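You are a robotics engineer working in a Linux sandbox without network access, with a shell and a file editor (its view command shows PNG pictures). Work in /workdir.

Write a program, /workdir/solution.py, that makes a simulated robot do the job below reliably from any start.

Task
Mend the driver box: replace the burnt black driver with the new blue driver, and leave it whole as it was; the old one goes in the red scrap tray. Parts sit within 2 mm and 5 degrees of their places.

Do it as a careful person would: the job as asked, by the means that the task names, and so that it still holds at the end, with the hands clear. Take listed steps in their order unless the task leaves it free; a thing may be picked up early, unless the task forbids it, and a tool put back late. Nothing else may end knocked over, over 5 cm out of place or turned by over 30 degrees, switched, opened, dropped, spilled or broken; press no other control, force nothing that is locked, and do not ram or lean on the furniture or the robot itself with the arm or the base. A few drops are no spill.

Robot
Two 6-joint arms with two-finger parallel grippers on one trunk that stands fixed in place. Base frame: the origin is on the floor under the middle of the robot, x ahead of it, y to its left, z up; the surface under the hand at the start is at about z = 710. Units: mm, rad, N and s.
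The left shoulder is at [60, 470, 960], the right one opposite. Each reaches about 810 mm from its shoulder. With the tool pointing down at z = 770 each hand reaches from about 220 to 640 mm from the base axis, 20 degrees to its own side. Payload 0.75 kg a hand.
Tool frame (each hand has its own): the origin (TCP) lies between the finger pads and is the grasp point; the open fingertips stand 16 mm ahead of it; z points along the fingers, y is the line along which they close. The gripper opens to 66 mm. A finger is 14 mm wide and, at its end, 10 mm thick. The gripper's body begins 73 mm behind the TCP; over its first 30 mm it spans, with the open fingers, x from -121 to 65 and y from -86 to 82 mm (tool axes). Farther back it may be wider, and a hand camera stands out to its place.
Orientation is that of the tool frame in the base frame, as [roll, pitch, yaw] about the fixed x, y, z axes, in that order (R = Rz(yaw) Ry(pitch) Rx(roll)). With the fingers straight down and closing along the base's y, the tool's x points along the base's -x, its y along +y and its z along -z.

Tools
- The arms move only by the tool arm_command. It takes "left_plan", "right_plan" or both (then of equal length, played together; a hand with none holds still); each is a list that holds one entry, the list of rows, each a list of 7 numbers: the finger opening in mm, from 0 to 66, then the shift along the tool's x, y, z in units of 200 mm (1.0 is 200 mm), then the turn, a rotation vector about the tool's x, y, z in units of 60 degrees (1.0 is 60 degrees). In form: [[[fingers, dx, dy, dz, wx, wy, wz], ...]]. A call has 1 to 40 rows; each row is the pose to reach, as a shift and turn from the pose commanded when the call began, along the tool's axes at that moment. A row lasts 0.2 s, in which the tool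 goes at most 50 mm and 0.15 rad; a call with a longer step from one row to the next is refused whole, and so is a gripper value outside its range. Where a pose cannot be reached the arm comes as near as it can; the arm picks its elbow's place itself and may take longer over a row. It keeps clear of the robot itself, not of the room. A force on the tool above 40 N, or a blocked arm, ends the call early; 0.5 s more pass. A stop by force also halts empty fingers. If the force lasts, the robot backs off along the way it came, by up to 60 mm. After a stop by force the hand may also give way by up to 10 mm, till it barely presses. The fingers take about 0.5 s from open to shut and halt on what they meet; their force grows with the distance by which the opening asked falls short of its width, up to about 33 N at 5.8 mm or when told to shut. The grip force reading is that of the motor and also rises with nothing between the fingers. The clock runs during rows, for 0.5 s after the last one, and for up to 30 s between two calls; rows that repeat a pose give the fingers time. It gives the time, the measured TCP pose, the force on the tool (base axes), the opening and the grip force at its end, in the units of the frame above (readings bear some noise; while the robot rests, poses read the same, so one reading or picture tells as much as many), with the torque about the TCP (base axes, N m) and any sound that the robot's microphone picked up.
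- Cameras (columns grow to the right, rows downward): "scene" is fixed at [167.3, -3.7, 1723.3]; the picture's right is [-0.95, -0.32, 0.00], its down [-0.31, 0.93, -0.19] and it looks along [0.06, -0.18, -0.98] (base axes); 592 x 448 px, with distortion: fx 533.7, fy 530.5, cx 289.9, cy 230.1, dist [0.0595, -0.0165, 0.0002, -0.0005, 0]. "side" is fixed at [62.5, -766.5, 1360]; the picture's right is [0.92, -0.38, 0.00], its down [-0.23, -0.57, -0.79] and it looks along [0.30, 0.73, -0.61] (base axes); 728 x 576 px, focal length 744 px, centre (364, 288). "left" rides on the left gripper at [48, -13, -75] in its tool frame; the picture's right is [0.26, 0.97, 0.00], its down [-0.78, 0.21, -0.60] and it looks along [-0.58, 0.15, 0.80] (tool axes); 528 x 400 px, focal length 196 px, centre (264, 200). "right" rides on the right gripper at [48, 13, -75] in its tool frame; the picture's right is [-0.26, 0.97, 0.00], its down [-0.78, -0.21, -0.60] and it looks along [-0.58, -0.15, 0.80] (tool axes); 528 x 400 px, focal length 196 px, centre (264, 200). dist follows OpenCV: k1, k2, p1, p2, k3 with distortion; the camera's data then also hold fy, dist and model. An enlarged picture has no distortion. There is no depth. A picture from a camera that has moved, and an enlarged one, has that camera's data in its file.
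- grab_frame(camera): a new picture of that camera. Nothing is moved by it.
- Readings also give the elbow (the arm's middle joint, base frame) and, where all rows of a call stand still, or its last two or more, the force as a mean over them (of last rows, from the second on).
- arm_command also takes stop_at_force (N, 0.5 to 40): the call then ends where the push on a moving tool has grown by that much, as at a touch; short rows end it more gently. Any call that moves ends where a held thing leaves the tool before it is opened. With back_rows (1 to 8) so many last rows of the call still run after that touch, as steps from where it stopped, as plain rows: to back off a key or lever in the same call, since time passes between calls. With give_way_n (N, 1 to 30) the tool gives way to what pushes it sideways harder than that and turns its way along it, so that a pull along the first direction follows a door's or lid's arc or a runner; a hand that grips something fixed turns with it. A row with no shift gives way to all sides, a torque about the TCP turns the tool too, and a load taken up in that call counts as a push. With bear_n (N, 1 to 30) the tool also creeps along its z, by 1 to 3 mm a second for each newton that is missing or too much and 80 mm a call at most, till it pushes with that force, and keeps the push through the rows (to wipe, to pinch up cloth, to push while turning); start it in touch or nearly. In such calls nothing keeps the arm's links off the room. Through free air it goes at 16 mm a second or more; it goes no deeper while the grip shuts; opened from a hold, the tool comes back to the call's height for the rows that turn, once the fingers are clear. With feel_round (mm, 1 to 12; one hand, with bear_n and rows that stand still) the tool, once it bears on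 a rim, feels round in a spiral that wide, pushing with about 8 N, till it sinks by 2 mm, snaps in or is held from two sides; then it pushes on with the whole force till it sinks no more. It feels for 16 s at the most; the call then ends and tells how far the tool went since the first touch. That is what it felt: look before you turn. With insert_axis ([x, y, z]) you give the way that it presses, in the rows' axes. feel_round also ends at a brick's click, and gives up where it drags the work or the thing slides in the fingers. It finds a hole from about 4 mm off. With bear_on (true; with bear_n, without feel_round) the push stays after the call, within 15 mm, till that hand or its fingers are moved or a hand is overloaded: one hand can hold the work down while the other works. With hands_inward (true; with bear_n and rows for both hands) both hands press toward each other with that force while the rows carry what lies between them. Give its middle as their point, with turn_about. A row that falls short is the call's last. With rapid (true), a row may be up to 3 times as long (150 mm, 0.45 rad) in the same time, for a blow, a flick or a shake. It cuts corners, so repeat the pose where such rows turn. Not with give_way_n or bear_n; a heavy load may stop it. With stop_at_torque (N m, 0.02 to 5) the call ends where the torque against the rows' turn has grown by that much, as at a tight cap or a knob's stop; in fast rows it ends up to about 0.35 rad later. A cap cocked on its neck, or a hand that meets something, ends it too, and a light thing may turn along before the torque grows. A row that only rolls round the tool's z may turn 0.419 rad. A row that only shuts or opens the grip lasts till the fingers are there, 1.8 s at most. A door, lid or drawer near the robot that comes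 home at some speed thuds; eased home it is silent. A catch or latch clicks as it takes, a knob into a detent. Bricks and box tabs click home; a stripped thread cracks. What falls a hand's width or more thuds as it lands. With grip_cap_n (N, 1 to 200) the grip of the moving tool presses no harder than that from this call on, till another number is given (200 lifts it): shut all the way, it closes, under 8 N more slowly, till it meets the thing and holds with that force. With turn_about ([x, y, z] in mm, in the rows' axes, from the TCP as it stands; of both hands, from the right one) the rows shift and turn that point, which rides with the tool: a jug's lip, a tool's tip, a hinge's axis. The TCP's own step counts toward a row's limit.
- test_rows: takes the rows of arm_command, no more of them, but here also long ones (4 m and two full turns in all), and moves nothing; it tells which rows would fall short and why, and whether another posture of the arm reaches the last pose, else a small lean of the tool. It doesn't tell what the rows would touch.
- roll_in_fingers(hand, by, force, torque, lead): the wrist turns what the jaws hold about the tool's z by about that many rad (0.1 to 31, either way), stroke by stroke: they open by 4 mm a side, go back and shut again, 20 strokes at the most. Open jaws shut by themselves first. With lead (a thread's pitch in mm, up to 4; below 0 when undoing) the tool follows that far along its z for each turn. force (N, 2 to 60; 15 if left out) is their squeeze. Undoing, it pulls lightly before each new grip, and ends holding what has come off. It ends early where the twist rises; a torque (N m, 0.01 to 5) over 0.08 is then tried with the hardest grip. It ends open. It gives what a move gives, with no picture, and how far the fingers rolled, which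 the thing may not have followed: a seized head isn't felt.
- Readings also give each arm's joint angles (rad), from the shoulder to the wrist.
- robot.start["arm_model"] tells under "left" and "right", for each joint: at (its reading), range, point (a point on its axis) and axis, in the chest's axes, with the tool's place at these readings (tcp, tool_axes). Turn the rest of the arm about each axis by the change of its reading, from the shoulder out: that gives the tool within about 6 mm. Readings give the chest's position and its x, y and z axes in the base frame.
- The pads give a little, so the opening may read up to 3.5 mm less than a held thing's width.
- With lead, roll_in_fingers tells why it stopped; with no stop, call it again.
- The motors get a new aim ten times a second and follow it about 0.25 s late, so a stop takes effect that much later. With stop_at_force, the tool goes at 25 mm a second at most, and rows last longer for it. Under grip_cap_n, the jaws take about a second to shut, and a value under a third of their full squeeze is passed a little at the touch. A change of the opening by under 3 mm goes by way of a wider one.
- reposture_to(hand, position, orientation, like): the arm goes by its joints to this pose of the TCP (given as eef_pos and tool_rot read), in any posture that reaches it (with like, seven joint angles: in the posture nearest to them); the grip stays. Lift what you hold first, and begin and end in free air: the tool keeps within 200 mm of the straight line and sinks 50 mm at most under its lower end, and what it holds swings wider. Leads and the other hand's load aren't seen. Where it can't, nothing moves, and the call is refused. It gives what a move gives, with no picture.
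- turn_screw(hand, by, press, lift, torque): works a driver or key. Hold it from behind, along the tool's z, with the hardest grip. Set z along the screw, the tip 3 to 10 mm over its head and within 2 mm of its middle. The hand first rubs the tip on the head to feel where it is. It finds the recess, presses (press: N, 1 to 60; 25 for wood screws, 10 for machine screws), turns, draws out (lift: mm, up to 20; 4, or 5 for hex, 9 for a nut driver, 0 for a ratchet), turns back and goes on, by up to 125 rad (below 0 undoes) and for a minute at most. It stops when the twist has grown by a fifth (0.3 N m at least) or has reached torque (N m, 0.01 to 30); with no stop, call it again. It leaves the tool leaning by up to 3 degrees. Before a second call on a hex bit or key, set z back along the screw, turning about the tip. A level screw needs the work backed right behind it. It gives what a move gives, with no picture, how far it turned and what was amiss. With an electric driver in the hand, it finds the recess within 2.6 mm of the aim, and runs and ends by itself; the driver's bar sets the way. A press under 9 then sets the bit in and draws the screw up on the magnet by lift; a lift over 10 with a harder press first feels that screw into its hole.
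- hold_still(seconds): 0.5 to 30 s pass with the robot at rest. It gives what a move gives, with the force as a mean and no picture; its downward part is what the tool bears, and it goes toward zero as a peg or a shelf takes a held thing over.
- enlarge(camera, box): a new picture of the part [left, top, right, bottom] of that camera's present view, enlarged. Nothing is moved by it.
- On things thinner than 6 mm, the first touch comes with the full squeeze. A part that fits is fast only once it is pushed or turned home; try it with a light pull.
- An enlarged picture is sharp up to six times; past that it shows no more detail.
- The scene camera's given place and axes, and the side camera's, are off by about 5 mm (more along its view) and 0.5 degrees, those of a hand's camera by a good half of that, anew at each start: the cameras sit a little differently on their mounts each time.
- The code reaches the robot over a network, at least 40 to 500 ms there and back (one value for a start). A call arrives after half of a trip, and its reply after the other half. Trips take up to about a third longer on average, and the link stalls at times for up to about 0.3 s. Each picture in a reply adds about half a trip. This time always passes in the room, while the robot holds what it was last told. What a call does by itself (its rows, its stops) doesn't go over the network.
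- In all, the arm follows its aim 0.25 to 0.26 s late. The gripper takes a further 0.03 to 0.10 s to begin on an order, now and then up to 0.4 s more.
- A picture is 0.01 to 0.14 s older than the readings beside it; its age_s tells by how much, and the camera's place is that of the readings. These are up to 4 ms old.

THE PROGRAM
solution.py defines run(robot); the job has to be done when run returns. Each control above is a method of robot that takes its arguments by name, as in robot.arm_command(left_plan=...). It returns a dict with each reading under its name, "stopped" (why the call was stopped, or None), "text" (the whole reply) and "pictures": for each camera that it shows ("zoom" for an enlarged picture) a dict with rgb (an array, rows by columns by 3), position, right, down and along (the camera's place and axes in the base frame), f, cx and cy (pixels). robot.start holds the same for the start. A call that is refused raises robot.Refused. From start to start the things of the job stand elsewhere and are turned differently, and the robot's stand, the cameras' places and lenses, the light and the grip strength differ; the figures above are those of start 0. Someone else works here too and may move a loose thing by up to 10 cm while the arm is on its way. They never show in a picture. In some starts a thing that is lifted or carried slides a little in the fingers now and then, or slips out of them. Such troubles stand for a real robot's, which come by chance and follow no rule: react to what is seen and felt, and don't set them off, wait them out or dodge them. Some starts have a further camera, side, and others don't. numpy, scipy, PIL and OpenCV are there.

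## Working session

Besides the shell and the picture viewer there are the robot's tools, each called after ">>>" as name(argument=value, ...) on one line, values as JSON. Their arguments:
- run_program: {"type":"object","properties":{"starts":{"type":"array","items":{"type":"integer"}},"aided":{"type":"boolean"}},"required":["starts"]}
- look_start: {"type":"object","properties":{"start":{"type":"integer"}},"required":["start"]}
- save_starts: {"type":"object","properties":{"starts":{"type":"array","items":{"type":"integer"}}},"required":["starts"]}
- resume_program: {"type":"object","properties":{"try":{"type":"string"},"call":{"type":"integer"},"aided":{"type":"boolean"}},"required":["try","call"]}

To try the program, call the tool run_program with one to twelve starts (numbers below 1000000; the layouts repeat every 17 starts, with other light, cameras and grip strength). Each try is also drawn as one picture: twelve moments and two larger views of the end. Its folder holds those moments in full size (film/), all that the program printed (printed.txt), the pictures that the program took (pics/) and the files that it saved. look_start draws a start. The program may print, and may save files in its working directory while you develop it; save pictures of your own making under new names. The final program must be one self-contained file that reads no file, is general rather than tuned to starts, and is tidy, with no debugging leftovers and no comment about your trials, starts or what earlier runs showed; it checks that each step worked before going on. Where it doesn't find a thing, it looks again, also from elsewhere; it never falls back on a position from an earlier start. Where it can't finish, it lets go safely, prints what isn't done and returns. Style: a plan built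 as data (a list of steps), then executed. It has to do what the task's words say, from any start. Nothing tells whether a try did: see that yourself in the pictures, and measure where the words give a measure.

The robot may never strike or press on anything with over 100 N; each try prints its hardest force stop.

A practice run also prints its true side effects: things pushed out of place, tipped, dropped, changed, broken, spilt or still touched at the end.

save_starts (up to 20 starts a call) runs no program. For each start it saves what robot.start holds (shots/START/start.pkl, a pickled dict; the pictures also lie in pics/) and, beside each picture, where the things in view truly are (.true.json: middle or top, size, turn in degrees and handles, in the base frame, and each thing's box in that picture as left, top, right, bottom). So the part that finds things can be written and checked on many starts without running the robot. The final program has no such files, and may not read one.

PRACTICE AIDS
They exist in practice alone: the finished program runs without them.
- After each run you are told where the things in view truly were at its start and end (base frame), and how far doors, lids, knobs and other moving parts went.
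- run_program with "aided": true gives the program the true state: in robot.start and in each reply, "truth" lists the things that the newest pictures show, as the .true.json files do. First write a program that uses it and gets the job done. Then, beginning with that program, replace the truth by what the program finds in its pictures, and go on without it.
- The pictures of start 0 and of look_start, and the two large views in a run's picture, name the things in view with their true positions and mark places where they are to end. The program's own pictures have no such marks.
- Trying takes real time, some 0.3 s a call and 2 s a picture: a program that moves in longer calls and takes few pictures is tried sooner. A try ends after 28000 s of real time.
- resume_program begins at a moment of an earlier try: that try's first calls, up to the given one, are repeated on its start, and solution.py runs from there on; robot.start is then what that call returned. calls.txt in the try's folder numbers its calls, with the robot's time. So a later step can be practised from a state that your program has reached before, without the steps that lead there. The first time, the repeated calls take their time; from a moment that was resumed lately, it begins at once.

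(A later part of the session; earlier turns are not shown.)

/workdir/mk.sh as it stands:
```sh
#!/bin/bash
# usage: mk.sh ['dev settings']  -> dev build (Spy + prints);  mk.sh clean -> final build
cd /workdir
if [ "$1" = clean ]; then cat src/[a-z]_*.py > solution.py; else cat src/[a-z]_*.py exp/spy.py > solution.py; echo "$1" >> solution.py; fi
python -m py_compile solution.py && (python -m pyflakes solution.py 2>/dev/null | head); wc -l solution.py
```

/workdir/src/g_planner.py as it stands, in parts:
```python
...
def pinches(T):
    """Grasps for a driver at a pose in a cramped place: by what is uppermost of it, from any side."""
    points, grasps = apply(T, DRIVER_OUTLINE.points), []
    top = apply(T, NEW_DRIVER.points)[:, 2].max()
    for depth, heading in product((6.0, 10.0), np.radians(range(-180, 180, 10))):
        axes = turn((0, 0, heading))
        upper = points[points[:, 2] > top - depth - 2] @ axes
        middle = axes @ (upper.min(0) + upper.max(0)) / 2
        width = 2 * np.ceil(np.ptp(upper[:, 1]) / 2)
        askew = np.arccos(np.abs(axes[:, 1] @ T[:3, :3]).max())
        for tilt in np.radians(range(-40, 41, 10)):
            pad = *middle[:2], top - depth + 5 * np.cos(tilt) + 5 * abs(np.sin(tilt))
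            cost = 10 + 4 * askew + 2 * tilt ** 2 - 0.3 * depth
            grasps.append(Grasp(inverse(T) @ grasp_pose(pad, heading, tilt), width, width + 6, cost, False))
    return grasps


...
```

```bash
cd /workdir; cat src/f_bench.py src/h_looking.py
```

```text
# ---------------------------------------------------------------- what is known of the bench

Grasp = namedtuple("Grasp", "pose width opening cost firm")
HALF_TURN = flat_pose(0, 0, 0, np.pi)


def grasp_pose(pad, heading, tilt):
    """The fingers' pose that has the place 5 mm behind their tips at the point pad."""
    return pose(pad, pointing_down(heading, tilt)) @ pose((0, 0, -11))


def squared(hold):
    """A part's pose in the fingers once their pads have turned it to lie flat against them."""
    normal = hold[:3, :3] @ np.round(hold[1, :3])
    return nudged(hold, np.r_[0, 0, 0, np.cross(normal, (0, 1, 0))], about=11 * UP)


def driver_grasps():
    """By the heat sink from above, at a pinch also askew, or by the board's edges from all round. Those squarely
    across the fins are firm enough to plug."""
    grasps = []
    for quarter, degrees in product(range(4), range(-180, 180, 5)):
        heading, tilt, lengthwise = quarter * np.pi / 2, np.radians(degrees), quarter % 2
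        if abs(degrees) <= 60:
            T = grasp_pose((SINK_MIDDLE, 0, 14.5 + 5 * np.cos(tilt) + 5 * abs(np.sin(tilt))), heading, tilt)
            width, opening = (13.8, 28.0) if lengthwise else (12.9, 24.0)
            firm = not lengthwise and abs(degrees) <= 35
            grasps.append(Grasp(T, width, opening, (degrees / 35) ** 2 + 0.3 * lengthwise, firm))
            grasps += [Grasp(flat_pose(0, 0, 0, askew) @ T, width + 1, 28.0, grasps[-1].cost + 4, False)
                       for askew in (-0.3, 0.3) if degrees % 10 == 0]
        if abs(degrees) >= 50 and degrees % 10 == 0:
            T = grasp_pose((0, 0, 9.5 + 1.5 * np.cos(tilt)), heading, tilt)
            grasps.append(Grasp(T, 18.0 + 6 * lengthwise, 36.0, 1.8, False))
    return grasps


def hood_grasps():
    """Across the hood, from any of its four long sides. Those in the middle of its top are firm enough to plug."""
    grasps = []
    for side, heading, along, degrees in product(range(4), (np.pi / 2, -np.pi / 2), (0, -60, 60), range(-60, 61, 5)):
        width, height = (35.0, 48.0) if side % 2 else (48.0, 35.0)
        for depth, play in (7.0 if side % 2 else 12.0, 18.0), (7.0, 8.0):
            T = inverse(HOOD_ROLLS[3 * side]) @ grasp_pose((0, along, height - depth), heading, np.radians(degrees))
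            firm = not side and not along and abs(degrees) <= 25 and depth > 10
            clear = room_left([T], hand_points(width + play), [(pose(HOOD.middle), HOOD.corners[-1] - HOOD.middle)])
            if (firm or degrees % 15 == 0) and clear[0] >= 0:
                grasps.append(Grasp(T, width, width + play, (degrees / 35) ** 2 + abs(along) / 40 + 15 / play, firm))
    return grasps


class Part:
    """A thing that gets carried. It is plugged into the box, lies loose at a pose, is held, or is lost.

    rests: the ways in which it can lie, stops: those in which it may be left to change the grip (upright first),
    leans: poses from which it falls upright. hover and touch: the heights over its home at which it clears all
    and at which it meets its seat, leeway: how far off it may be then.
    """

    def __init__(self, name, shape, colours, grasps, rests, stops, leans, hover, touch, leeway):
        self.name, self.shape, self.colours, self.grasps = name, shape, colours, grasps
        self.rests, self.stops, self.leans = rests, stops, leans
        self.hover, self.touch, self.leeway = hover, touch, leeway
        self.home = None
        self.plugged = self.doubted = self.confirmed = False
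        self.pose = self.last_pose = None
        self.hand = self.grasp = self.hold = None

    @property
    def missing(self):
        return not self.plugged and not self.hand and (self.pose is None or self.doubted)


def solid(T, x0, x1, y0, y1, z0, z1):
    low, high = np.array([x0, y0, z0], float), np.array([x1, y1, z1], float)
    return T @ pose((low + high) / 2), (high - low) / 2


def over(shape, T, point):
    return bool(np.all(np.abs(apply(inverse(T), point)[:2]) < shape.corners[-1, :2]))


class Bench:
    def __init__(self):
        self.box = self.scrap_tray = self.spares_tray = self.leaflet = None
        self.slots = ("unknown",) * 4
        self.table = np.zeros((0, 2))
        driver = driver_grasps(), DRIVER_RESTS, DRIVER_STOPS, DRIVER_LEANS, 40.0, 6.4, (1.3, 0.8, 0.05, 0.05, 0.05)
        hood = hood_grasps(), HOOD_RESTS, HOOD_STOPS, [], 45.0, 8.2, (1.3, 1.3, 0.025, 0.04, 0.015)
        self.hood = Part("hood", HOOD, (BUSY,), *hood)
        self.burnt = Part("burnt driver", BURNT_DRIVER, (DARK, YELLOW), *driver)
        self.spare = Part("new driver", NEW_DRIVER, (BLUE, RED, YELLOW), *driver)
        self.parts = (self.hood, self.burnt, self.spare)
        self.hood.home, self.hood.plugged = np.eye(4), True

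    def turn_box_round(self):
        """Take in that the box stands the other way round than was thought."""
        self.box, self.hood.home = self.box @ HALF_TURN, HALF_TURN @ self.hood.home

    def pose_of(self, part):
        if part.hand:
            return part.hand.pose @ part.hold
        return self.box @ part.home if part.plugged and self.box is not None else part.pose

    def trays(self):
        trays = (SCRAP_TRAY, self.scrap_tray), (SPARES_TRAY, self.spares_tray)
        return [(shape, T) for shape, T in trays if T is not None]

    def support(self, point):
        """The height of the surface under a point."""
        if over(CLOSED_BOX, self.box, point):
            return BOARD_Z
        return TABLE_Z + TRAY_FLOOR * any(over(shape, T, point) for shape, T in self.trays())

    def settled(self, part, T):
        """The pose in which a part rests on what is under it that is nearest to a given one."""
        rest = max(part.rests, key=lambda rest: rest[2, :3] @ T[2, :3])
        return on_level(T @ inverse(rest), self.support(apply(T, part.shape.middle))) @ rest

    def known_parts(self, without):
        return [(p, self.pose_of(p)) for p in self.parts if p is not without and self.pose_of(p) is not None]

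    def held(self):
        return [(part.shape, self.pose_of(part)) for part in self.parts if part.hand]

    def bodies(self, without=None):
        """Shapes with their poses, for telling what hides what in a picture. The box comes first."""
        bodies = [(box_shape(self.slots), self.box)] + [(p.shape, T) for p, T in self.known_parts(without)]
        bodies += self.trays() + [(PLATFORM, np.eye(4)), (LEAFLET, self.leaflet)]
        return [(shape, T) for shape, T in bodies if T is not None]

    def solids(self, without=None):
        """Blocks (pose, half sizes) that a hand has to keep clear of. The table comes first."""
        solids = [solid(np.eye(4), -500, 1500, -999, 999, 0, TABLE_Z), solid(np.eye(4), -500, 185, -999, 999, 0, 835)]
        if self.box is None:
            return solids
        solids += [solid(self.box, -56, 56, -101, 101, -42, 0), solid(self.box, -21, 44, -81, 81, 0, 11.5)]
        solids += [solid(self.box, -12, 12, y - 9, y + 9, 0, 28) for y, driver in zip(SLOTS, self.slots) if driver]
        for part, T in self.known_parts(without):
            if not part.hand:
                solids.append((T @ pose(part.shape.middle), np.ptp(part.shape.corners, axis=0) / 2 + 2))
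        for shape, T in self.trays():
            solids += [solid(T, *np.add(block[:6], (-3, 3, -3, 3, -9, 0.5))) for block in shape.blocks]
        if self.leaflet is not None:
            solids.append(solid(self.leaflet @ pose(rotation=turn((0, LEAFLET_LEAN, 0))), -10, 200, -222, 222, 0, 310))
        return solids


# ---------------------------------------------------------------- finding the things

ALL_ROUND = np.radians(np.arange(-180, 180, 6))
WHOLE_BENCH = (460, 0), (290, 430)
LOOSE, CLOSE, LEVEL = (12, 12, 12, 0.06, 0.06, 0.06), (5, 5, 2, 0.012, 0.012, 0.03), (12, 12, 2, 0.01, 0.01, 0.08)
FAIR, SURE = 1.08, 1.25


class FixedCamera:
    def __init__(self, robot, name):
        self.robot, self.name = robot, name
        self.view = View(robot.start["pictures"][name])
        self.correction = np.eye(4)

    def look(self, points=None):
        if points is None:
            view = View(self.robot.grab_frame(camera=self.name)["pictures"][self.name])
            view.earlier = self.view.rgb
        else:
            view = View(enlarged(self.robot, self.name, self.view.carried(self.correction), points))
        return view.carried(self.correction)

    def sighted(self, bench):
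        """This camera, set right by the open box, on which a loose driver has to be told from the others."""
        camera = copy(self)
        if not bench.hood.plugged:
            fit = find_box(bench, self.look(apply(bench.box, 1.3 * CLOSED_BOX.corners)), bench.box[:2, 3], (24, 24))
            if fit is not None:
                camera.correction = pose((bench.box - fit.pose)[:3, 3])
        return camera


def around(point, radius):
    return point + radius * np.vstack([np.eye(3), -np.eye(3)])


def level_by(hand, seen, true):
    """Set a hand's height and lean right by a thing whose own are known. Gives the thing's pose."""
    change = true @ inverse(seen)
    slide = (hand.pose - change @ hand.pose)[:3, 3] * (1, 1, 0)
    hand.correct(shifted(change, slide))
    return shifted(true, slide)


def merit(fit):
    """The edge points that agree with the picture, less those that don't."""
    return fit.count * (2 - 1 / max(fit.share, 0.1))


def fit_slotted(shape, T, views, reaches, leeway, others=(), pivot=None):
    """fit_shape for the hood, whose slots are easily taken for their neighbours: it is also tried by its outline
    alone, and then slid along slot by slot."""

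    def fit(start, rounds, fitted=shape):
        return fit_shape(fitted, start, views, rounds, leeway, others, T, pivot)

    def slid(slots):
        """The best fit slid along the hood: its worth, less the more the farther it leaves the first pose."""
        there = fit_shape(shape, best.pose @ pose((0, 10 * slots, 0)), views, (1.5,), [1e-5] * 6, others)
        return merit(there) - 1.5 * ((inverse(T) @ there.pose)[1, 3] / leeway[1]) ** 2 - abs(slots), slots, there

    best = max(fit(T, reaches), fit(fit(T, reaches[:-1], OUTLINES[shape]).pose, reaches[-2:]), key=merit)
    for _ in range(3):
        _, slots, there = max(map(slid, range(-3, 4)), key=lambda entry: entry[0])
        if not slots or merit(there) < 50:
            break
        best = fit(there.pose, reaches[-3:])
    return best


def fit_box(bench, view, T, reaches, leeway, pivot=None):
    closed = bench.hood.plugged
    others = bench.bodies(bench.hood if closed else None)[1:]
    fitting, shape = (fit_slotted, CLOSED_BOX) if closed else (fit_shape, box_shape(bench.slots))
    return fitting(shape, T, [view], reaches, leeway, others, pivot=pivot)


def find_box(bench, view, middle, reach, pivot=None):
    """Search a region for the box; None if it isn't there. Once its inside has been seen, it is taken to have
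    turned little. A hand's view comes with the pivot about which that hand may lean otherwise than it reads."""
    either_way = "unknown" in bench.slots
    yaws = ALL_ROUND if either_way else yaw_of(bench.box) + ALL_ROUND[np.abs(ALL_ROUND) < 1.2]
    roughs = [T for _, T in find_pattern(BOX_PATTERN, view, BOARD_Z, middle, reach, yaws, bench.held(), 3, 6.0)]
    roughs += [] if bench.box is None else [bench.box]
    roughs += [T @ HALF_TURN for T in roughs if either_way]
    leeway, last = (LEVEL, ()) if pivot is None else (LOOSE, (1,))
    best = max((fit_box(bench, view, T, (16, 12, 8, 5, 3, 2) + last, leeway, pivot) for T in roughs), key=merit)
    if best.share < 0.52 or best.count < 30:
        return None
    if bench.box is not None and best.pose[:3, 0] @ bench.box[:3, 0] < 0:
        bench.turn_box_round()
    return best


def see_box(bench, hand, view, reaches=(8, 5, 3, 2, 1, 0.6)):
    """Find the box from a hand, and set right whichever of the two is off. Gives the view as corrected.

    A hand that holds the hood sees too little of the box to search for it.
    """
    fingers, blinkered = hand.pose, bench.hood.hand is hand
    leeway, steps = (CLOSE, (-0.5, 0, 0.5)) if blinkered else (LOOSE, (-3, -1.5, 0, 1.5, 3))
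    fit = fit_box(bench, view, bench.box, reaches, leeway, fingers[:3, 3])
    if fit.share < 0.7:
        starts = [shifted(bench.box, reaches[0] * np.array(step)) for step in product(steps, steps, [0])]
        fit = max((fit_box(bench, view, T, reaches, leeway, fingers[:3, 3]) for T in starts), key=merit)
    if blinkered:
        fit = fit if fit.share > 0.4 and fit.count > 15 else None
    elif fit.share < 0.7 or fit.count < 60:
        fit = find_box(bench, hand.look(), bench.box[:2, 3], (140, 140), fingers[:3, 3])
    if fit is None:
        raise Trouble("the box is not where it was")
    change = bench.box @ inverse(fit.pose)
    off = twist_between(fingers, change @ fingers)
    shift, yaw = (15, 0.07) if hand.bias.any() else (45, 0.18)
    if length(off[:2]) < shift and abs(off[5]) < yaw:
        hand.correct(change)
    else:
        bench.box = level_by(hand, fit.pose, on_level(fit.pose, BOARD_Z))
    return view.carried(hand.pose @ inverse(fingers))


def find_flat(bench, wanted, views, middle, reach, yaws=ALL_ROUND[:30]):
    """Where on the table a pattern is, by the view that shows it best; None if it is nowhere in the region."""
    found = [find_pattern(wanted, view, TABLE_Z, middle, reach, yaws, bench.bodies())[0] for view in views]
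    score, T = max(found, key=lambda entry: entry[0])
    return T if score > 0.35 else None


def bare_table(bench, view):
    """Spots near the box at which the view shows the plain table, which is what most of its surroundings show."""
    steps = np.arange(-350, 351, 35.0)
    spots = np.array([bench.box[:2, 3] + step for step in product(steps, steps)])
    spots = spots[spots[:, 0] > 215]
    angles = np.radians(range(0, 360, 45))
    ring_points = np.vstack([(0, 0), 30 * np.stack([np.cos(angles), np.sin(angles)], 1)])
    pixels = view.project(np.dstack([spots[:, None] + ring_points, np.full((len(spots), 9), TABLE_Z)]))[0]
    colours = np.log(view.sample(pixels, 1.0) + 10)
    shown = view.inside(pixels).all(1)
    near = shown & (np.linalg.norm(spots - bench.box[:2, 3], axis=1) < 230)
    bright = colours[near].reshape(-1, 3)
    excess = colours - np.median(bright[bright.mean(1) > np.median(bright.mean(1))], axis=0)
    light = excess.mean(-1)
    alike = (light > -0.5) & (np.abs(excess - light[..., None]).max(-1) < 0.075)
    return spots[shown & alike.all(1)]


def driver_spots(bench, part, view):
    """Points at which a view may show a loose driver, on the table or on the box, with how sure each is."""
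    return [(sure, point) for z in (TABLE_Z, BOARD_Z)
            for sure, point in small_spots(view, part.colours, z + 14, bench.bodies(part))
            if abs(bench.support(point) - z) < 10]


def fit_driver(bench, part, view, point, guesses, leeway, slides=(None,)):
    """The best of a driver's fits from the likeliest guesses, with its quality: up to 1 for its colours and
    up to 1 for its edges."""
    others = bench.bodies(part)
    likeness = Likeness(view, point, 22, part.colours, others)
    rated = [likeness.rate(part.shape, T, slide) for T in guesses for slide in slides]
    fits = [fit_shape(part.shape, T, [view], (3, 2, 1.2, 0.8, 0.5), leeway, others)
            for T in likeliest(rated, 4 + len(guesses) // 100)]
    return max(((likeness.rate(part.shape, fit.pose)[0] + fit.share * fit.count / (fit.count + 8), fit.pose)
                for fit in fits), key=lambda entry: entry[0])


def fit_driver_at(bench, part, view, point):
    """The same at a point of a close view, for a driver that lies flat or else leans on something."""
    z = bench.support(point)
    flat = [flat_pose(*point[:2], z, yaw) @ rest for yaw in np.radians(range(0, 360, 15)) for rest in part.rests]
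    quality, T = fit_driver(bench, part, view, point, flat, (6, 6, 2, 0.015, 0.015, 0.2), [UP])
    if quality >= FAIR:
        return quality, T
    raised_point = view.on_plane(view.project(point)[0], (z + 17) * UP, UP)
    leaning = [pose(raised_point, R) @ pose(-part.shape.middle) for R in Rotation.random(900, 0).as_matrix()]
    quality, T = fit_driver(bench, part, view, point, leaning, (6, 6, 5, 0.2, 0.2, 0.2), [UP])
    return quality - 0.1, T


def driver_fits(bench, part, camera, near, reach):
    """Fits of a driver where it was last seen, then at each likely spot within reach of there. Which way round
    it is shows only once it stands upright."""

    def nearest_spots(view, point, within, count):
        return likeliest(((sure - length(spot - point) / reach, spot) for sure, spot in driver_spots(bench, part, view)
                          if length((spot - point)[:2]) < within), count)

    if part.pose is not None:
        view = camera.look(around(near, 42))
        guesses = [part.pose, part.pose @ HALF_TURN] if part.pose[2, 2] > 0.7 else [part.pose]
        yield fit_driver(bench, part, view, near, guesses, (6, 6, 5, 0.04, 0.04, 0.12), (None, UP, near - view.eye))
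    for point in nearest_spots(camera.look(), near, reach, 6):
        view = camera.look(around(point, 42))
        for spot in nearest_spots(view, point, 20, 1):
            yield fit_driver_at(bench, part, view, spot)


def find_driver(bench, part, camera, near, reach):
    """The pose of a loose driver by the first sure fit, else by the best fair one; None if there is neither."""
    plugged = [apply(bench.box, (0, y, 0)) for y, driver in zip(SLOTS, bench.slots) if driver]
    best, found = FAIR, None
    for quality, T in driver_fits(bench, part, camera, near, reach):
        if quality > best and all(length((apply(T, part.shape.middle) - point)[:2]) > 13 for point in plugged):
            best, found = quality, T
            if quality > SURE:
                break
    return found


def hood_at(bench, view, rough, rolls, reach):
    """Fits of the hood, in whichever of some ways it has rolled, to what a view shows within reach of a level pose."""
    steps = np.arange(-reach, reach + 1, 2)
    others, shifts = bench.bodies(bench.hood), np.array(list(product(steps, steps, [0])))

    def best_shift(T):
        contrast = edge_contrast(HOOD, T, view, shifts, 2.0, others)
        return contrast.max(), shifted(T, shifts[contrast.argmax()])

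    rated = [max((best_shift(rough @ flat_pose(0, 0, 0, yaw) @ roll) for yaw in np.linspace(-0.16, 0.16, 9)),
                 key=lambda entry: entry[0]) for roll in rolls]
    return [fit_slotted(HOOD, T, [view], (8, 5, 3, 2, 1), (12, 12, 12, 0.15, 0.15, 0.1), others)
            for T in likeliest(rated, 5)]


def find_hood(bench, hood, camera, near, reach):
    """The pose of the loose hood; of its two likenesses the one nearer to the last."""
    view, others, last = camera.look(), bench.bodies(hood), hood.last_pose

    def close_view(point):
        return view if isinstance(camera, Hand) else camera.look(around(point, 135))

    best = fit_slotted(HOOD, last, [close_view(near)], (12, 8, 5, 3, 2, 1), LOOSE, others)
    if best.share < 0.7 or best.count < 50:
        outlines = find_pattern(HOOD_PATTERN, view, TABLE_Z, near[:2], (reach, reach), ALL_ROUND[:30], others, 4)
        below = flat_pose(*near[:2], bench.support(near), np.arctan2(-last[0, 1], last[1, 1]))
        guesses = [(below, [inverse(below) @ last], 50)] + [(T, HOOD_ROLLS, 18) for score, T in outlines if score > 0.2]
        guesses += [(T, HOOD_ROLLS, 24) for T in (below, bench.box) if length(near[:2] - T[:2, 3]) < reach]
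        for rough, rolls, within in guesses:
            fits = hood_at(bench, close_view(rough[:3, 3] + 40 * UP), rough, rolls, within)
            best = max([best] + [fit for fit in fits if fit.share > 0.68 and fit.count > 80], key=merit)
            if best.share > 0.8 and merit(best) > 150:
                break
    if best.share < (0.6 if hood.pose is not None else 0.68) or best.count < 40:
        return None
    return best.pose if np.diag(best.pose.T @ last)[:2] @ (0.3, 1) > 0 else best.pose @ HALF_TURN


def find_loose(bench, part, camera, reach):
    """Look for a loose part within reach of where it last was, and note its pose. Tells whether it is there."""
    near = apply(part.last_pose, part.shape.middle)
    seen = (find_hood if part is bench.hood else find_driver)(bench, part, camera, near, reach)
    if seen is None:
        return False
    if not isinstance(camera, Hand):
        sunk = max(bench.support(corner) - corner[2] for corner in apply(seen, part.shape.corners))
        sight = camera.view.eye - seen[:3, 3]
        seen = shifted(seen, np.clip(sunk, 0, 30) * sight / sight[2])
    resting_pose = bench.settled(part, seen)
    height = 10 if over(CLOSED_BOX, bench.box, seen[:3, 3]) else 22
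    if resting_pose[2, :3] @ seen[2, :3] > np.cos(0.11) and abs(resting_pose[2, 3] - seen[2, 3]) < height:
        seen = level_by(camera, seen, resting_pose) if isinstance(camera, Hand) else resting_pose
    part.pose = part.last_pose = seen
    part.doubted = False
    return True


def see_hold(bench, part, view):
    """Measure how a part sits in the fingers, between which it may have slid and swung. Tells whether it could."""
    fingers = part.hand.pose
    T, others = fingers @ part.hold, bench.bodies(part)
    if part is bench.hood:
        leeway = (3, 3, 4, 0.05, 0.05, 0.03)
        fits = [fit_slotted(HOOD, T, [view], (4, 2, 1, 0.6), leeway, others)]
        if fits[0].share < 0.75:
            fits += [fit_slotted(HOOD, fingers @ pose((0, 0, sunk), turn((0, swung, 0))) @ part.hold, [view],
                                 (8, 5, 3, 2, 1, 0.6), leeway, others) for sunk in (0, 6) for swung in (-0.15, 0, 0.15)]
        best = max(fits, key=merit)
        seen = best.pose if best.share > 0.55 and best.count > 60 else None
    else:
        point, leeway = apply(T, part.shape.middle), (2, 2, 2, 0.05, 0.05, 0.05)
        quality, seen = fit_driver(bench, part, view, point, [T], leeway)
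        if quality < FAIR:
            slips = product((-4, -2, 0, 2, 4), (-3, 0, 3, 6, 9), np.radians(range(-36, 37, 9)))
            guesses = [fingers @ pose((x, 0, z + 11), turn((0, swung, 0))) @ pose((0, 0, -11)) @ hold
                       for x, z, swung in slips for hold in (part.hold, inverse(part.grasp.pose))]
            quality, seen = fit_driver(bench, part, view, point, guesses, leeway)
        seen = seen if quality >= FAIR else None
    if seen is not None:
        part.hold = inverse(fingers) @ seen
    return seen is not None


def see_slots(bench, hand):
    """Tell which way round the open box stands, by its yellow marks, and which driver is the burnt one."""
    view = see_box(bench, hand, hand.look())
    full = box_shape(("good",) * 4)
    likeness = Likeness(view, bench.box[:3, 3], 80, (YELLOW,))
    if likeness.rate(full, bench.box @ HALF_TURN)[0] > likeness.rate(full, bench.box)[0]:
        bench.turn_box_round()
        view = see_box(bench, hand, view)
    seats = [pose((0, y, SEAT_Z)) for y in SLOTS]
    blue = [Likeness(view, apply(T, NEW_DRIVER.middle), 16, (BLUE,)).rate(NEW_DRIVER, T)[0]
            for T in bench.box @ np.array(seats)]
    least, *others = np.argsort(blue)
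    if blue[least] > 0.4 * blue[others[0]] or blue[others[0]] < 0.2:
        raise Trouble("it is not clear which driver is the burnt one")
    bench.slots = tuple(None if k == least else "good" for k in range(4))
    bench.burnt.home = bench.spare.home = seats[least]
    bench.burnt.plugged = True
```

```bash
cd /workdir; python - <<'E'
p='src/g_planner.py'
s=open(p).read()
s=s.replace("askew = np.arccos(np.abs(axes[:, 1] @ T[:3, :3]).max())","askew = np.arccos(min(1.0, np.abs(axes[:, 1] @ T[:3, :3]).max()))")
open(p,'w').write(s)
E
cat exp/spy.py; cat brief.sh heard.sh; awk 'length>120{print FILENAME": "FNR}' src/*.py; ./mk.sh "INJECT={'new driver':(.15,.95),'burnt driver':(.1,.8)}"; python -W error exp/t12.py 2>&1 | tail -30
```

```text
# ---- dev instrumentation
import pickle,time
np.set_printoptions(precision=2,suppress=True,linewidth=200)
LOG=[]; HOOK={}; TRACE=[]
import builtins
def print(*a,**k):
    s=' '.join(map(str,a)); TRACE.append(s)
    if HOOK.get('replay') or not HOOK.get('live') or s[:4] in('trou','not ','call'): builtins.print(*a,**k)
class Spy:
    def __init__(s,r): s.r=r; s.start=r.start; s.Refused=r.Refused; s.n=0; s.t=0; s.inject=None; s.fake=False; s.truth=r.start.get('truth'); LOG.append(('start',(INJECT,STEPS),dict(r.start)))
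    def __getattr__(s,k):
        f=getattr(s.r,k)
        def g(**kw):
            s.n+=1
            if k=='arm_command' and s.inject is not None:
                rows=list(kw.values())[0][0]; i=int(s.inject*(len(rows)-4)); print('   INJECT at row',i,'of',len(rows)); s.inject=None
                for r in rows[i:i+3]: r[0]=66.0
                rows[i+3:]=[[0.0]+rows[i+2][1:]]*3; s.fake=True
            try: o=f(**kw)
            except s.Refused as e: LOG.append((k,kw,str(e))); raise
            if s.fake: o=dict(o,stopped='lost it (injected)'); s.fake=False
            LOG.append((k,kw,dict(o))); s.t=o.get('time_s',s.t)
            if 'truth' in o: s.truth=o['truth']
            h=[l for l in o['text'].splitlines() if l.startswith('heard')]
            if h or o['stopped']: print('   [%d] %s %s'%(s.n,h,o['stopped']))
            return o
        return g
def tw(t): return '[%.1f %.1f %.1f | %.1f %.1f %.1f]'%(*t[:3],*np.degrees(t[3:]))
def ps(T): return 'None' if T is None else '(%.0f %.0f %.0f y%.0f t%.0f)'%(*T[:3,3],np.degrees(yaw_of(T)),np.degrees(np.arccos(np.clip(T[2,2],-1,1))))
def instrument(robot):
    G=globals()
    def say(*a): print('  %3d %5.1f'%(robot.n,robot.t),*a)
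    def wrap(name,after,owner=None):
        f=getattr(owner,name) if owner else G[name]
        def g(*a,**k):
            o=f(*a,**k); after(o,*a,**k)
            if name in HOOK: HOOK[name](robot.n,o,*a,**k)
            return o
        setattr(owner,name,g) if owner else G.__setitem__(name,g)
    def tr(n): return [(t['centre'],t['yaw']+90,t['tilt']) for t in (robot.truth or []) if t['name']==n and 'centre' in t and not(n=='blue driver' and t['centre'][2]>760 and t['centre'][2]<770)]
    wrap('fit_box',lambda o,b,v,T,*a,**k: say('box fit %.2f %d'%(o.share,o.count),tw(twist_between(T,o.pose))))
    wrap('fit_shape',lambda o,sh,T,v,r,*a,**k: r==(3,2,1,.6) and sh is NEW_DRIVER and say('seated fit %.2f %d'%(o.share,o.count),tw(twist_between(T,o.pose))))
    wrap('push',lambda o,h,G,f: say('push',f,'miss',tw(twist_between(G,h.pose)),'w %.1f Fz %.1f'%(h.width,h.upthrust)),Hand)
    wrap('fit_slotted',lambda o,sh,T,v,r,l,*a,**k: sh is HOOD and l[3]<.1 and say('hood fit %.2f %d'%(o.share,o.count),tw(twist_between(T,o.pose))))
    wrap('find_pattern',lambda o,w,*a,**k: say('pattern',[n for n in G if G[n] is w][0],[('%.2f'%s,ps(T)) for s,T in o]))
    wrap('fit_driver',lambda o,b,p,v,pt,g,*a: say('driver fit',len(g),'%.2f'%o[0],ps(o[1])))
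    wrap('find_loose',lambda o,b,p,c,r: say('loose',p.name,getattr(c,'side',None) or c.name,o,ps(p.pose),tr({'h':'white slotted hood','b':'burnt black driver','n':'blue driver'}[p.name[0]])))
    wrap('see_hold',lambda o,b,p,v: say('hold',o,tw(twist_between(np.eye(4),p.grasp.pose@p.hold))))
    wrap('plan_carry',lambda c,b,h,p,*a: say('carry',p.name,c.hand.side,'grasp',ps(c.grasp.pose),'firm',c.grasp.firm,'to',ps(c.place),c.final))
    wrap('offset',lambda o,j,p: say('offset',tw(o)),Job)
    wrap('find_fingers',lambda o,h: say('fingers',h.side,h.fingers[:3,3]),Hand)
    wrap('correct',lambda o,h,c: say('bias',h.side,tw(h.bias)),Hand)
    wrap('move',lambda o,h,*P,**k: say('move',h.side[0],len(P),ps(P[-1]),'miss',tw(twist_between(P[-1],h.pose)),'w %.1f Fz %.1f'%(h.width,h.upthrust)),Hand)
    wrap('see_slots',lambda o,b,h: say('slots',b.slots))
    wrap('bare_table',lambda o,b,v: say('table spots',len(o)))
    wrap('hood_at',lambda o,b,v,T,r,w: say('hood_at',ps(T),['%.2f n%d %s'%(f.share,f.count,ps(f.pose)) for f in o]))
    rng=np.random.default_rng(int(abs(sum(robot.start['left_eef_pos']))*1000)); count={}; go=Job.go
    def go2(j,hand,goal,opening=None):
        p=j.load(hand)
        if p and p.name in INJECT:
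            key=(p.name,STEP[0]); count[key]=count.get(key,0)+1
            if count[key]==1 and INJECT[p.name][0]=='edge':
                way=plan_way(j.bench,hand,goal,p,opening); dense=[T for A,B in zip([hand.pose]+way,way) for T in between(A,B,3,.05)]
                inn=[np.all(np.abs(apply(inverse(j.bench.box)@T@p.hold,p.shape.middle)[:2])<np.add((55,100),INJECT[p.name][1])) for T in dense]
                k=[i for i in range(len(inn)-1) if inn[i]!=inn[i+1]]
                if k:
                    print('   INJECT at edge'); hand.move(*dense[:k[0]:8],dense[k[0]]); hand.send([hand.aim]*3,OPEN); hand.send([hand.aim]*3,SHUT); j.load(hand)
            elif count[key]==1 and not HOOK.get('replay'): robot.inject=rng.uniform(*INJECT[p.name])
        return go(j,hand,goal,opening)
    Job.go=go2
    def mark(f,w):
        def g(j): STEP[0]=w; return f(j)
        return g
    PLAN[:]=[(w,mark(f,w)) for k,(w,f) in enumerate(PLAN) if k in STEPS]
STEP=[None]; INJECT={}; STEPS=range(7)
_run=run
def run(robot):
    HOOK['live']=1; robot=Spy(robot); instrument(robot); t0=time.time()
    try: _run(robot)
    finally:
        print('calls',robot.n,'pics',sum(k in('enlarge','grab_frame') for k,_,_ in LOG),'robot time',robot.t,'real %.0f cpu %.0f'%(time.time()-t0,time.process_time()))
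        if not HOOK.get('replay'): pickle.dump(LOG,open('log.pkl','wb')); open('trace.txt','w').write('\n'.join(TRACE)+'\n')
#!/bin/bash
# brief.sh run [from to]: decisions and troubles only
awk -v a=${2:-0} -v b=${3:-9999} '{n=$1+0; if($1 ~ /^[0-9]+$/) last=n; if(last>=a && last<=b) print}' $(ls runs/$1/trace.txt runs/$1/printed.txt 2>/dev/null | sort -r | head -1) | grep "carry\|loose\|trouble\|done\|INJECT\|heard\|calls\|lost\|left the\|drag${4:+\|$4}" | sed 's/^ *//' | cut -c1-150
#!/bin/bash
# heard.sh 026 : sequence of sounds per run
for d in runs/$1_*; do echo -n "$d: "; grep -h "heard\|seated\|^done" $d/trace.txt | sed "s/.*heard: //; s/'.*//; s/.*seated fit \([0-9.]*\).*/<\1>/; s/done: \(....\).*/|/" | tr '\n' ' '; echo; done
2132 solution.py
Traceback (most recent call last):
  File "/workdir/exp/t12.py", line 11, in world
    t=tru(s); r=R(); r.start=pickle.load(open(f'shots/{s}/start.pkl','rb')); H=[Hand(r,k) for k in ('left','right')]; B=Bench()
ResourceWarning: unclosed file <_io.BufferedReader name='shots/16/start.pkl'>

    burnt r head    0 tilt   0 firm 1 -> [ 417. -295.] yaw    0 up 1.0 final 1 | dip margins 0.41 0.64 w13 tilts 0 0 strain 0.00 0.07
    new d l head -180 tilt -30 firm 1 -> [360. -70.] yaw  150 up 1.0 final 0 | dip margins 0.05 0.25 w13 tilts -30 -30 strain 0.91 0.19
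    new d r head    0 tilt   0 firm 1 -> [ 455. -129.] yaw    0 up 1.0 final 1 | dip margins 0.40 0.41 w13 tilts 0 0 strain 0.00 0.00
    hood r head  -90 tilt   0 firm 1 -> [ 455. -110.] yaw    0 up 1.0 final 1 | dip margins 0.41 0.38 w48 tilts 0 0 strain 0.00 0.00
    6.2s
start 14 True
    hood r head   90 tilt   0 firm 1 -> [ 500. -210.] yaw    0 up 1.0 final 1 | dip margins 0.36 0.37 w48 tilts 0 0 strain 0.00 0.00
    burnt r head    0 tilt   5 firm 1 -> [ 355. -245.] yaw    0 up 1.0 final 1 | dip margins 0.36 0.66 w13 tilts 5 5 strain 0.00 0.00
    new d l head    0 tilt  -5 firm 1 -> [290. -35.] yaw  -30 up 1.0 final 0 | dip margins 0.37 0.26 w13 tilts -5 -5 strain 0.00 0.08
    new d r head    0 tilt   0 firm 1 -> [405. -79.] yaw    0 up 1.0 final 1 | dip margins 0.42 0.41 w13 tilts 0 0 strain 0.00 0.00
    hood r head   90 tilt   0 firm 1 -> [405. -60.] yaw    0 up 1.0 final 1 | dip margins 0.37 0.36 w48 tilts 0 0 strain 0.00 0.00
    5.1s
start 15 True
    hood r head   90 tilt   0 firm 1 -> [ 430. -280.] yaw    0 up 1.0 final 1 | dip margins 0.46 0.60 w48 tilts 0 0 strain 0.00 0.00
    burnt r head    0 tilt   5 firm 1 -> [ 317. -245.] yaw    0 up 1.0 final 1 | dip margins 0.47 0.72 w13 tilts 5 5 strain 0.00 0.14
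    new d l head -180 tilt  10 firm 1 -> [255.   0.] yaw  180 up 1.0 final 0 | dip margins 0.39 0.32 w13 tilts 10 10 strain 0.00 0.00
    new d r head -180 tilt  10 firm 1 -> [355. -79.] yaw    0 up 1.0 final 1 | dip margins 0.32 0.57 w13 tilts 10 10 strain 0.00 0.00
    hood r head   90 tilt   0 firm 1 -> [355. -60.] yaw    0 up 1.0 final 1 | dip margins 0.60 0.46 w48 tilts 0 0 strain 0.00 0.00
    6.4s
start 16 True
    hood r head   90 tilt   0 firm 1 -> [ 430. -175.] yaw    0 up 1.0 final 1 | dip margins 0.54 0.47 w48 tilts 0 0 strain 0.00 0.00
    burnt r head    0 tilt  10 firm 1 -> [ 267. -245.] yaw    0 up 1.0 final 1 | dip margins 0.53 0.76 w13 tilts 10 10 strain 0.00 0.12
    new d r head    0 tilt -20 firm 1 -> [305. -79.] yaw    0 up 1.0 final 1 | dip margins 0.06 0.65 w13 tilts -20 -20 strain 0.85 0.00
    hood r head   90 tilt   0 firm 1 -> [305. -60.] yaw    0 up 1.0 final 1 | dip margins 0.47 0.54 w48 tilts 0 0 strain 0.00 0.00
    3.7s
```

>>> run_program(starts=[155,160,173,180,170,172,174,175], aided=true)

```text
start 155: the program ran to its end; ended at 590 s after 206 calls; force stops 0; side effects: none; picture: runs/034_start155/film.png
truly, at the start (base frame, mm): blue driver middle [355.0, 47.0, 768.0], turned -90.0 degrees; blue driver middle [355.0, 9.0, 768.0], turned -90.0 degrees; blue driver middle [481.0, -77.0, 722.0], turned 46.0 degrees; blue driver middle [355.0, -67.0, 768.0], turned -90.0 degrees; white slotted hood middle [355.0, -10.0, 770.0], turned -90.0 degrees; burnt black driver middle [355.0, -29.0, 768.0], turned -90.0 degrees; red scrap tray top [305.0, -210.0, 714.0], turned -90.0 degrees; green spares tray middle [305.0, 180.0, 714.0], turned -90.0 degrees; stepper driver box middle [355.0, -10.0,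 736.0], turned -90.0 degrees; red scrap tray middle [305.0, -210.0, 722.0], turned -90.0 degrees; leaflet middle [660.0, -89.0, 843.0], turned -92.0 degrees
truly, at the end (base frame, mm): blue driver middle [355.0, 47.0, 768.0], turned -90.0 degrees; blue driver middle [355.0, 9.0, 768.0], turned -90.0 degrees; blue driver middle [355.0, -29.0, 767.0], turned -90.0 degrees; blue driver middle [355.0, -67.0, 768.0], turned -90.0 degrees; white slotted hood middle [355.0, -10.0, 770.0], turned -90.0 degrees; burnt black driver middle [297.0, -211.0, 726.0], turned -30.0 degrees; red scrap tray top [305.0, -210.0, 714.0], turned -90.0 degrees; red scrap tray middle [305.0, -210.0, 722.0], turned -90.0 degrees; green spares tray middle [305.0, 180.0, 714.0], turned -90.0 degrees; stepper driver box middle [355.0, -10.0, 736.0], turned -90.0 degrees
trouble: the right arm stopped: lost it (injected)
trouble: the burnt driver slipped out of the fingers
trouble: the burnt driver is not where it was
trouble: the right arm stopped: lost it (injected)
trouble: the new driver slipped out of the fingers
calls 206 pics 91 robot time 590.3 real 1211 cpu 217

start 160: the program ran to its end; ended at 1452 s after 379 calls; force stops 0; side effects: none; picture: runs/034_start160/film.png
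truly, at the start (base frame, mm): blue driver middle [405.0, -3.0, 768.0], turned -90.0 degrees; blue driver middle [405.0, -41.0, 768.0], turned -90.0 degrees; blue driver middle [491.0, -83.0, 722.0], turned 146.0 degrees; blue driver middle [405.0, -117.0, 768.0], turned -90.0 degrees; white slotted hood middle [405.0, -60.0, 770.0], turned -90.0 degrees; burnt black driver middle [405.0, -79.0, 768.0], turned -90.0 degrees; red scrap tray top [355.0, -260.0, 714.0], turned -90.0 degrees; red scrap tray middle [355.0, -260.0, 722.0], turned -90.0 degrees; green spares tray middle [355.0, 130.0, 714.0], turned -90.0 degrees; stepper driver box middle [405.0, -60.0, 736.0], turned -90.0 degrees; leaflet middle [631.0, -68.0, 843.0], turned -89.0 degrees
truly, at the end (base frame, mm): blue driver middle [405.0, -3.0, 768.0], turned -90.0 degrees; blue driver middle [405.0, -41.0, 768.0], turned -90.0 degrees; blue driver middle [405.0, -79.0, 767.0], turned -90.0 degrees; blue driver middle [405.0, -117.0, 768.0], turned -90.0 degrees; white slotted hood middle [405.0, -60.0, 770.0], turned -90.0 degrees; burnt black driver middle [350.0, -281.0, 725.0], turned -163.0 degrees; red scrap tray top [347.0, -275.0, 714.0], turned -99.0 degrees; red scrap tray middle [347.0, -275.0, 722.0], turned -99.0 degrees; green spares tray middle [355.0, 130.0, 714.0], turned -90.0 degrees; stepper driver box middle [405.0, -60.0, 736.0], turned -90.0 degrees
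trouble: the right arm stopped: lost it (injected)
trouble: the burnt driver slipped out of the fingers
trouble: the right arm stopped: stopped in row 5 (right hand): the held thing left the tool; the commanded pose is now the measured one
trouble: the burnt driver slipped out of the fingers
trouble: the burnt driver is not where it was
trouble: the burnt driver is not where it was
trouble: the fingers shut to 8 mm, which is not on the burnt driver
trouble: the right arm stopped: lost it (injected)
trouble: the new driver slipped out of the fingers
calls 379 pics 189 robot time 1451.7 real 2582 cpu 778

start 173: the program ran to its end; ended at 606 s after 207 calls; force stops 0; side effects: none; picture: runs/034_start173/film.png
truly, at the start (base frame, mm): blue driver middle [305.0, 97.0, 768.0], turned -90.0 degrees; blue driver middle [305.0, 59.0, 768.0], turned -90.0 degrees; blue driver middle [430.0, 165.0, 722.0], turned 66.0 degrees; blue driver middle [305.0, -17.0, 768.0], turned -90.0 degrees; white slotted hood middle [305.0, 40.0, 770.0], turned -90.0 degrees; burnt black driver middle [305.0, 21.0, 768.0], turned -90.0 degrees; red scrap tray top [255.0, -160.0, 714.0], turned -90.0 degrees; stepper driver box middle [305.0, 40.0, 736.0], turned -90.0 degrees; green spares tray middle [255.0, 230.0, 714.0], turned -90.0 degrees; red scrap tray middle [255.0, -160.0, 722.0], turned -90.0 degrees; leaflet middle [597.0, 36.0, 843.0], turned -83.0 degrees
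truly, at the end (base frame, mm): blue driver middle [305.0, 97.0, 768.0], turned -90.0 degrees; blue driver middle [305.0, 59.0, 768.0], turned -90.0 degrees; blue driver middle [305.0, 21.0, 767.0], turned -90.0 degrees; blue driver middle [305.0, -17.0, 768.0], turned -90.0 degrees; white slotted hood middle [305.0, 40.0, 770.0], turned -90.0 degrees; burnt black driver middle [253.0, -157.0, 722.0], turned 9.0 degrees; red scrap tray top [255.0, -160.0, 714.0], turned -90.0 degrees; green spares tray middle [255.0, 230.0, 714.0], turned -90.0 degrees; red scrap tray middle [255.0, -160.0, 722.0], turned -90.0 degrees; stepper driver box middle [305.0, 40.0, 736.0], turned -90.0 degrees
trouble: the right arm stopped: lost it (injected)
trouble: the burnt driver slipped out of the fingers
trouble: the left arm stopped: lost it (injected)
trouble: the new driver slipped out of the fingers
calls 207 pics 78 robot time 606.1 real 1305 cpu 244

start 180: the program ran to its end; ended at 636 s after 167 calls; force stops 0; side effects: db driver2 is still touched; picture: runs/034_start180/film.png
truly, at the start (base frame, mm): blue driver middle [405.0, 147.0, 768.0], turned -90.0 degrees; blue driver middle [405.0, 109.0, 768.0], turned -90.0 degrees; blue driver middle [504.0, 247.0, 722.0], turned 32.0 degrees; blue driver middle [405.0, 33.0, 768.0], turned -90.0 degrees; white slotted hood middle [405.0, 90.0, 770.0], turned -90.0 degrees; burnt black driver middle [405.0, 71.0, 768.0], turned -90.0 degrees; red scrap tray top [355.0, -110.0, 714.0], turned -90.0 degrees; red scrap tray middle [355.0, -110.0, 722.0], turned -90.0 degrees; green spares tray middle [355.0, 280.0, 714.0], turned -90.0 degrees; stepper driver box middle [405.0, 90.0, 736.0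], turned -90.0 degrees; leaflet middle [735.0, -41.0, 843.0], turned -94.0 degrees
truly, at the end (base frame, mm): blue driver middle [405.0, 147.0, 768.0], turned -90.0 degrees; blue driver middle [405.0, 109.0, 768.0], turned -90.0 degrees; blue driver middle [291.0, 330.0, 1021.0], turned 155.0 degrees; blue driver middle [357.0, -144.0, 726.0], turned -101.0 degrees; white slotted hood middle [302.0, 126.0, 727.0], turned -90.0 degrees; burnt black driver middle [360.0, -117.0, 726.0], turned -96.0 degrees; red scrap tray top [355.0, -110.0, 714.0], turned -90.0 degrees; green spares tray middle [355.0, 280.0, 714.0], turned -90.0 degrees; red scrap tray middle [355.0, -110.0, 722.0], turned -90.0 degrees; stepper driver box middle [405.0, 90.0, 736.0], turned -90.0 degrees
trouble: the left arm stopped: lost it (injected)
trouble: the burnt driver slipped out of the fingers
trouble: the left arm stopped: lost it (injected)
trouble: the new driver slipped out of the fingers
trouble: no hand can carry the new driver from where it is
trouble: no hand can carry the new driver from where it is
trouble: no hand can carry the new driver from where it is
trouble: no hand can carry the new driver from where it is
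trouble: no hand can carry the new driver from where it is
trouble: no hand can carry the new driver from where it is
trouble: no hand can carry the new driver from where it is
trouble: no hand can carry the new driver from where it is
not done: plug the new driver in; put the hood back; move the hands clear
calls 167 pics 64 robot time 635.4 real 1416 cpu 302

start 170: the program ran to its end; ended at 519 s after 183 calls; force stops 0; side effects: none; picture: runs/034_start170/film.png
truly, at the start (base frame, mm): blue driver middle [305.0, -3.0, 768.0], turned -90.0 degrees; blue driver middle [305.0, -41.0, 768.0], turned -90.0 degrees; blue driver middle [299.0, 138.0, 726.0], turned -18.0 degrees; blue driver middle [305.0, -117.0, 768.0], turned -90.0 degrees; white slotted hood middle [305.0, -60.0, 770.0], turned -90.0 degrees; burnt black driver middle [305.0, -79.0, 768.0], turned -90.0 degrees; red scrap tray top [255.0, -260.0, 714.0], turned -90.0 degrees; leaflet middle [590.0, -185.0, 843.0], turned -75.0 degrees; stepper driver box middle [305.0, -60.0, 736.0], turned -90.0 degrees; green spares tray middle [267.0, 122.0, 714.0], turned -114.0 degrees; red scrap tray middle [255.0, -260.0, 722.0], turned -90.0 degrees
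truly, at the end (base frame, mm): blue driver middle [305.0, -3.0, 768.0], turned -90.0 degrees; blue driver middle [304.0, -41.0, 768.0], turned -90.0 degrees; blue driver middle [304.0, -79.0, 767.0], turned -90.0 degrees; blue driver middle [304.0, -117.0, 768.0], turned -90.0 degrees; white slotted hood middle [304.0, -60.0, 770.0], turned -90.0 degrees; burnt black driver middle [253.0, -259.0, 722.0], turned -131.0 degrees; red scrap tray top [255.0, -260.0, 714.0], turned -90.0 degrees; red scrap tray middle [255.0, -260.0, 722.0], turned -90.0 degrees; leaflet middle [590.0, -185.0, 843.0], turned -75.0 degrees; green spares tray middle [267.0, 122.0, 714.0], turned -114.0 degrees; stepper driver box middle [304.0, -60.0, 736.0], turned -90.0 degrees
trouble: the right arm stopped: lost it (injected)
trouble: the burnt driver slipped out of the fingers
trouble: the right arm stopped: lost it (injected)
trouble: the new driver slipped out of the fingers
calls 183 pics 71 robot time 518.6 real 1116 cpu 199

start 172: the program ran to its end; ended at 793 s after 252 calls; force stops 0; side effects: none; picture: runs/034_start172/film.png
truly, at the start (base frame, mm): blue driver middle [355.0, 47.0, 768.0], turned -90.0 degrees; blue driver middle [355.0, 9.0, 768.0], turned -90.0 degrees; blue driver middle [481.0, -77.0, 722.0], turned 46.0 degrees; blue driver middle [355.0, -67.0, 768.0], turned -90.0 degrees; white slotted hood middle [355.0, -10.0, 770.0], turned -90.0 degrees; burnt black driver middle [355.0, -29.0, 768.0], turned -90.0 degrees; red scrap tray top [305.0, -210.0, 714.0], turned -90.0 degrees; stepper driver box middle [355.0, -10.0, 736.0], turned -90.0 degrees; green spares tray middle [305.0, 180.0, 714.0], turned -90.0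 degrees; red scrap tray middle [305.0, -210.0, 722.0], turned -90.0 degrees; leaflet middle [660.0, -89.0, 843.0], turned -92.0 degrees
truly, at the end (base frame, mm): blue driver middle [355.0, 47.0, 768.0], turned -90.0 degrees; blue driver middle [355.0, 9.0, 768.0], turned -90.0 degrees; blue driver middle [355.0, -29.0, 767.0], turned -90.0 degrees; blue driver middle [355.0, -67.0, 768.0], turned -90.0 degrees; white slotted hood middle [355.0, -10.0, 770.0], turned -90.0 degrees; burnt black driver middle [297.0, -212.0, 726.0], turned -89.0 degrees; red scrap tray top [305.0, -210.0, 714.0], turned -90.0 degrees; red scrap tray middle [305.0, -210.0, 722.0], turned -90.0 degrees; green spares tray middle [305.0, 180.0, 714.0], turned -90.0 degrees
trouble: the right arm stopped: lost it (injected)
trouble: the burnt driver slipped out of the fingers
trouble: the right arm stopped: lost it (injected)
trouble: the new driver slipped out of the fingers
trouble: the new driver slipped out of the fingers
trouble: the left arm stopped: stopped in row 5 (left hand): the held thing left the tool; the commanded pose is now the measured one
trouble: the hood slipped out of the fingers
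calls 252 pics 93 robot time 793.0 real 1497 cpu 274

start 174: the program ran to its end; ended at 702 s after 181 calls; force stops 0; side effects: db driver2 is still touched; picture: runs/034_start174/film.png
truly, at the start (base frame, mm): blue driver middle [305.0, 47.0, 768.0], turned -90.0 degrees; blue driver middle [305.0, 9.0, 768.0], turned -90.0 degrees; blue driver middle [348.0, 173.0, 726.0], turned -99.0 degrees; blue driver middle [305.0, -67.0, 768.0], turned -90.0 degrees; white slotted hood middle [305.0, -10.0, 770.0], turned -90.0 degrees; burnt black driver middle [305.0, -29.0, 768.0], turned -90.0 degrees; red scrap tray top [255.0, -210.0, 714.0], turned -90.0 degrees; stepper driver box middle [305.0, -10.0, 736.0], turned -90.0 degrees; red scrap tray middle [255.0, -210.0, 722.0], turned -90.0 degrees; green spares tray middle [348.0, 173.0, 714.0], turned -99.0 degrees; leaflet middle [631.0, -90.0, 843.0], turned -108.0 degrees
truly, at the end (base frame, mm): blue driver middle [306.0, 48.0, 768.0], turned -90.0 degrees; blue driver middle [306.0, 10.0, 768.0], turned -90.0 degrees; blue driver middle [316.0, 352.0, 1018.0], turned -49.0 degrees; blue driver middle [306.0, -66.0, 768.0], turned -90.0 degrees; white slotted hood middle [412.0, -182.0, 727.0], turned -91.0 degrees; burnt black driver middle [261.0, -202.0, 726.0], turned -1.0 degrees; red scrap tray top [255.0, -210.0, 714.0], turned -90.0 degrees; red scrap tray middle [255.0, -210.0, 722.0], turned -90.0 degrees; green spares tray middle [348.0, 174.0, 714.0], turned -100.0 degrees; stepper driver box middle [306.0, -9.0, 736.0], turned -90.0 degrees
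trouble: the right arm stopped: stopped in row 5 (right hand): the held thing left the tool; the commanded pose is now the measured one
trouble: the hood slipped out of the fingers
trouble: the box is not where it was
trouble: the right arm stopped: lost it (injected)
trouble: the burnt driver slipped out of the fingers
trouble: the left arm stopped: lost it (injected)
trouble: the new driver slipped out of the fingers
trouble: the left arm stopped: stopped in row 5 (left hand): the held thing left the tool; the commanded pose is now the measured one
trouble: the new driver slipped out of the fingers
trouble: no hand can carry the new driver from where it is
trouble: no hand can carry the new driver from where it is
trouble: no hand can carry the new driver from where it is
trouble: no hand can carry the new driver from where it is
trouble: no hand can carry the new driver from where it is
trouble: no hand can carry the new driver from where it is
trouble: no hand can carry the new driver from where it is
not done: plug the new driver in; put the hood back; move the hands clear
calls 181 pics 69 robot time 702.4 real 1458 cpu 366

start 175: the program ran to its end; ended at 532 s after 173 calls; force stops 0; side effects: none; picture: runs/034_start175/film.png
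truly, at the start (base frame, mm): blue driver middle [405.0, -3.0, 768.0], turned -90.0 degrees; blue driver middle [405.0, -41.0, 768.0], turned -90.0 degrees; blue driver middle [448.0, 95.0, 722.0], turned 3.0 degrees; blue driver middle [405.0, -117.0, 768.0], turned -90.0 degrees; white slotted hood middle [405.0, -60.0, 770.0], turned -90.0 degrees; burnt black driver middle [405.0, -79.0, 768.0], turned -90.0 degrees; red scrap tray top [355.0, -260.0, 714.0], turned -90.0 degrees; stepper driver box middle [405.0, -60.0, 736.0], turned -90.0 degrees; green spares tray middle [355.0, 130.0, 714.0], turned -90.0 degrees; red scrap tray middle [355.0, -260.0, 722.0], turned -90.0 degrees; leaflet middle [710.0, -148.0, 843.0], turned -86.0 degrees
truly, at the end (base frame, mm): blue driver middle [405.0, -3.0, 768.0], turned -90.0 degrees; blue driver middle [405.0, -41.0, 768.0], turned -90.0 degrees; blue driver middle [405.0, -79.0, 767.0], turned -90.0 degrees; blue driver middle [405.0, -117.0, 768.0], turned -90.0 degrees; white slotted hood middle [405.0, -60.0, 770.0], turned -90.0 degrees; burnt black driver middle [361.0, -253.0, 724.0], turned -123.0 degrees; red scrap tray top [355.0, -260.0, 714.0], turned -90.0 degrees; red scrap tray middle [355.0, -260.0, 722.0], turned -90.0 degrees; green spares tray middle [354.0, 130.0, 714.0], turned -90.0 degrees; stepper driver box middle [405.0, -60.0, 736.0], turned -90.0 degrees
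trouble: the right arm stopped: lost it (injected)
trouble: the burnt driver slipped out of the fingers
trouble: the left arm stopped: lost it (injected)
trouble: the new driver slipped out of the fingers
calls 173 pics 63 robot time 532.1 real 1135 cpu 183
```

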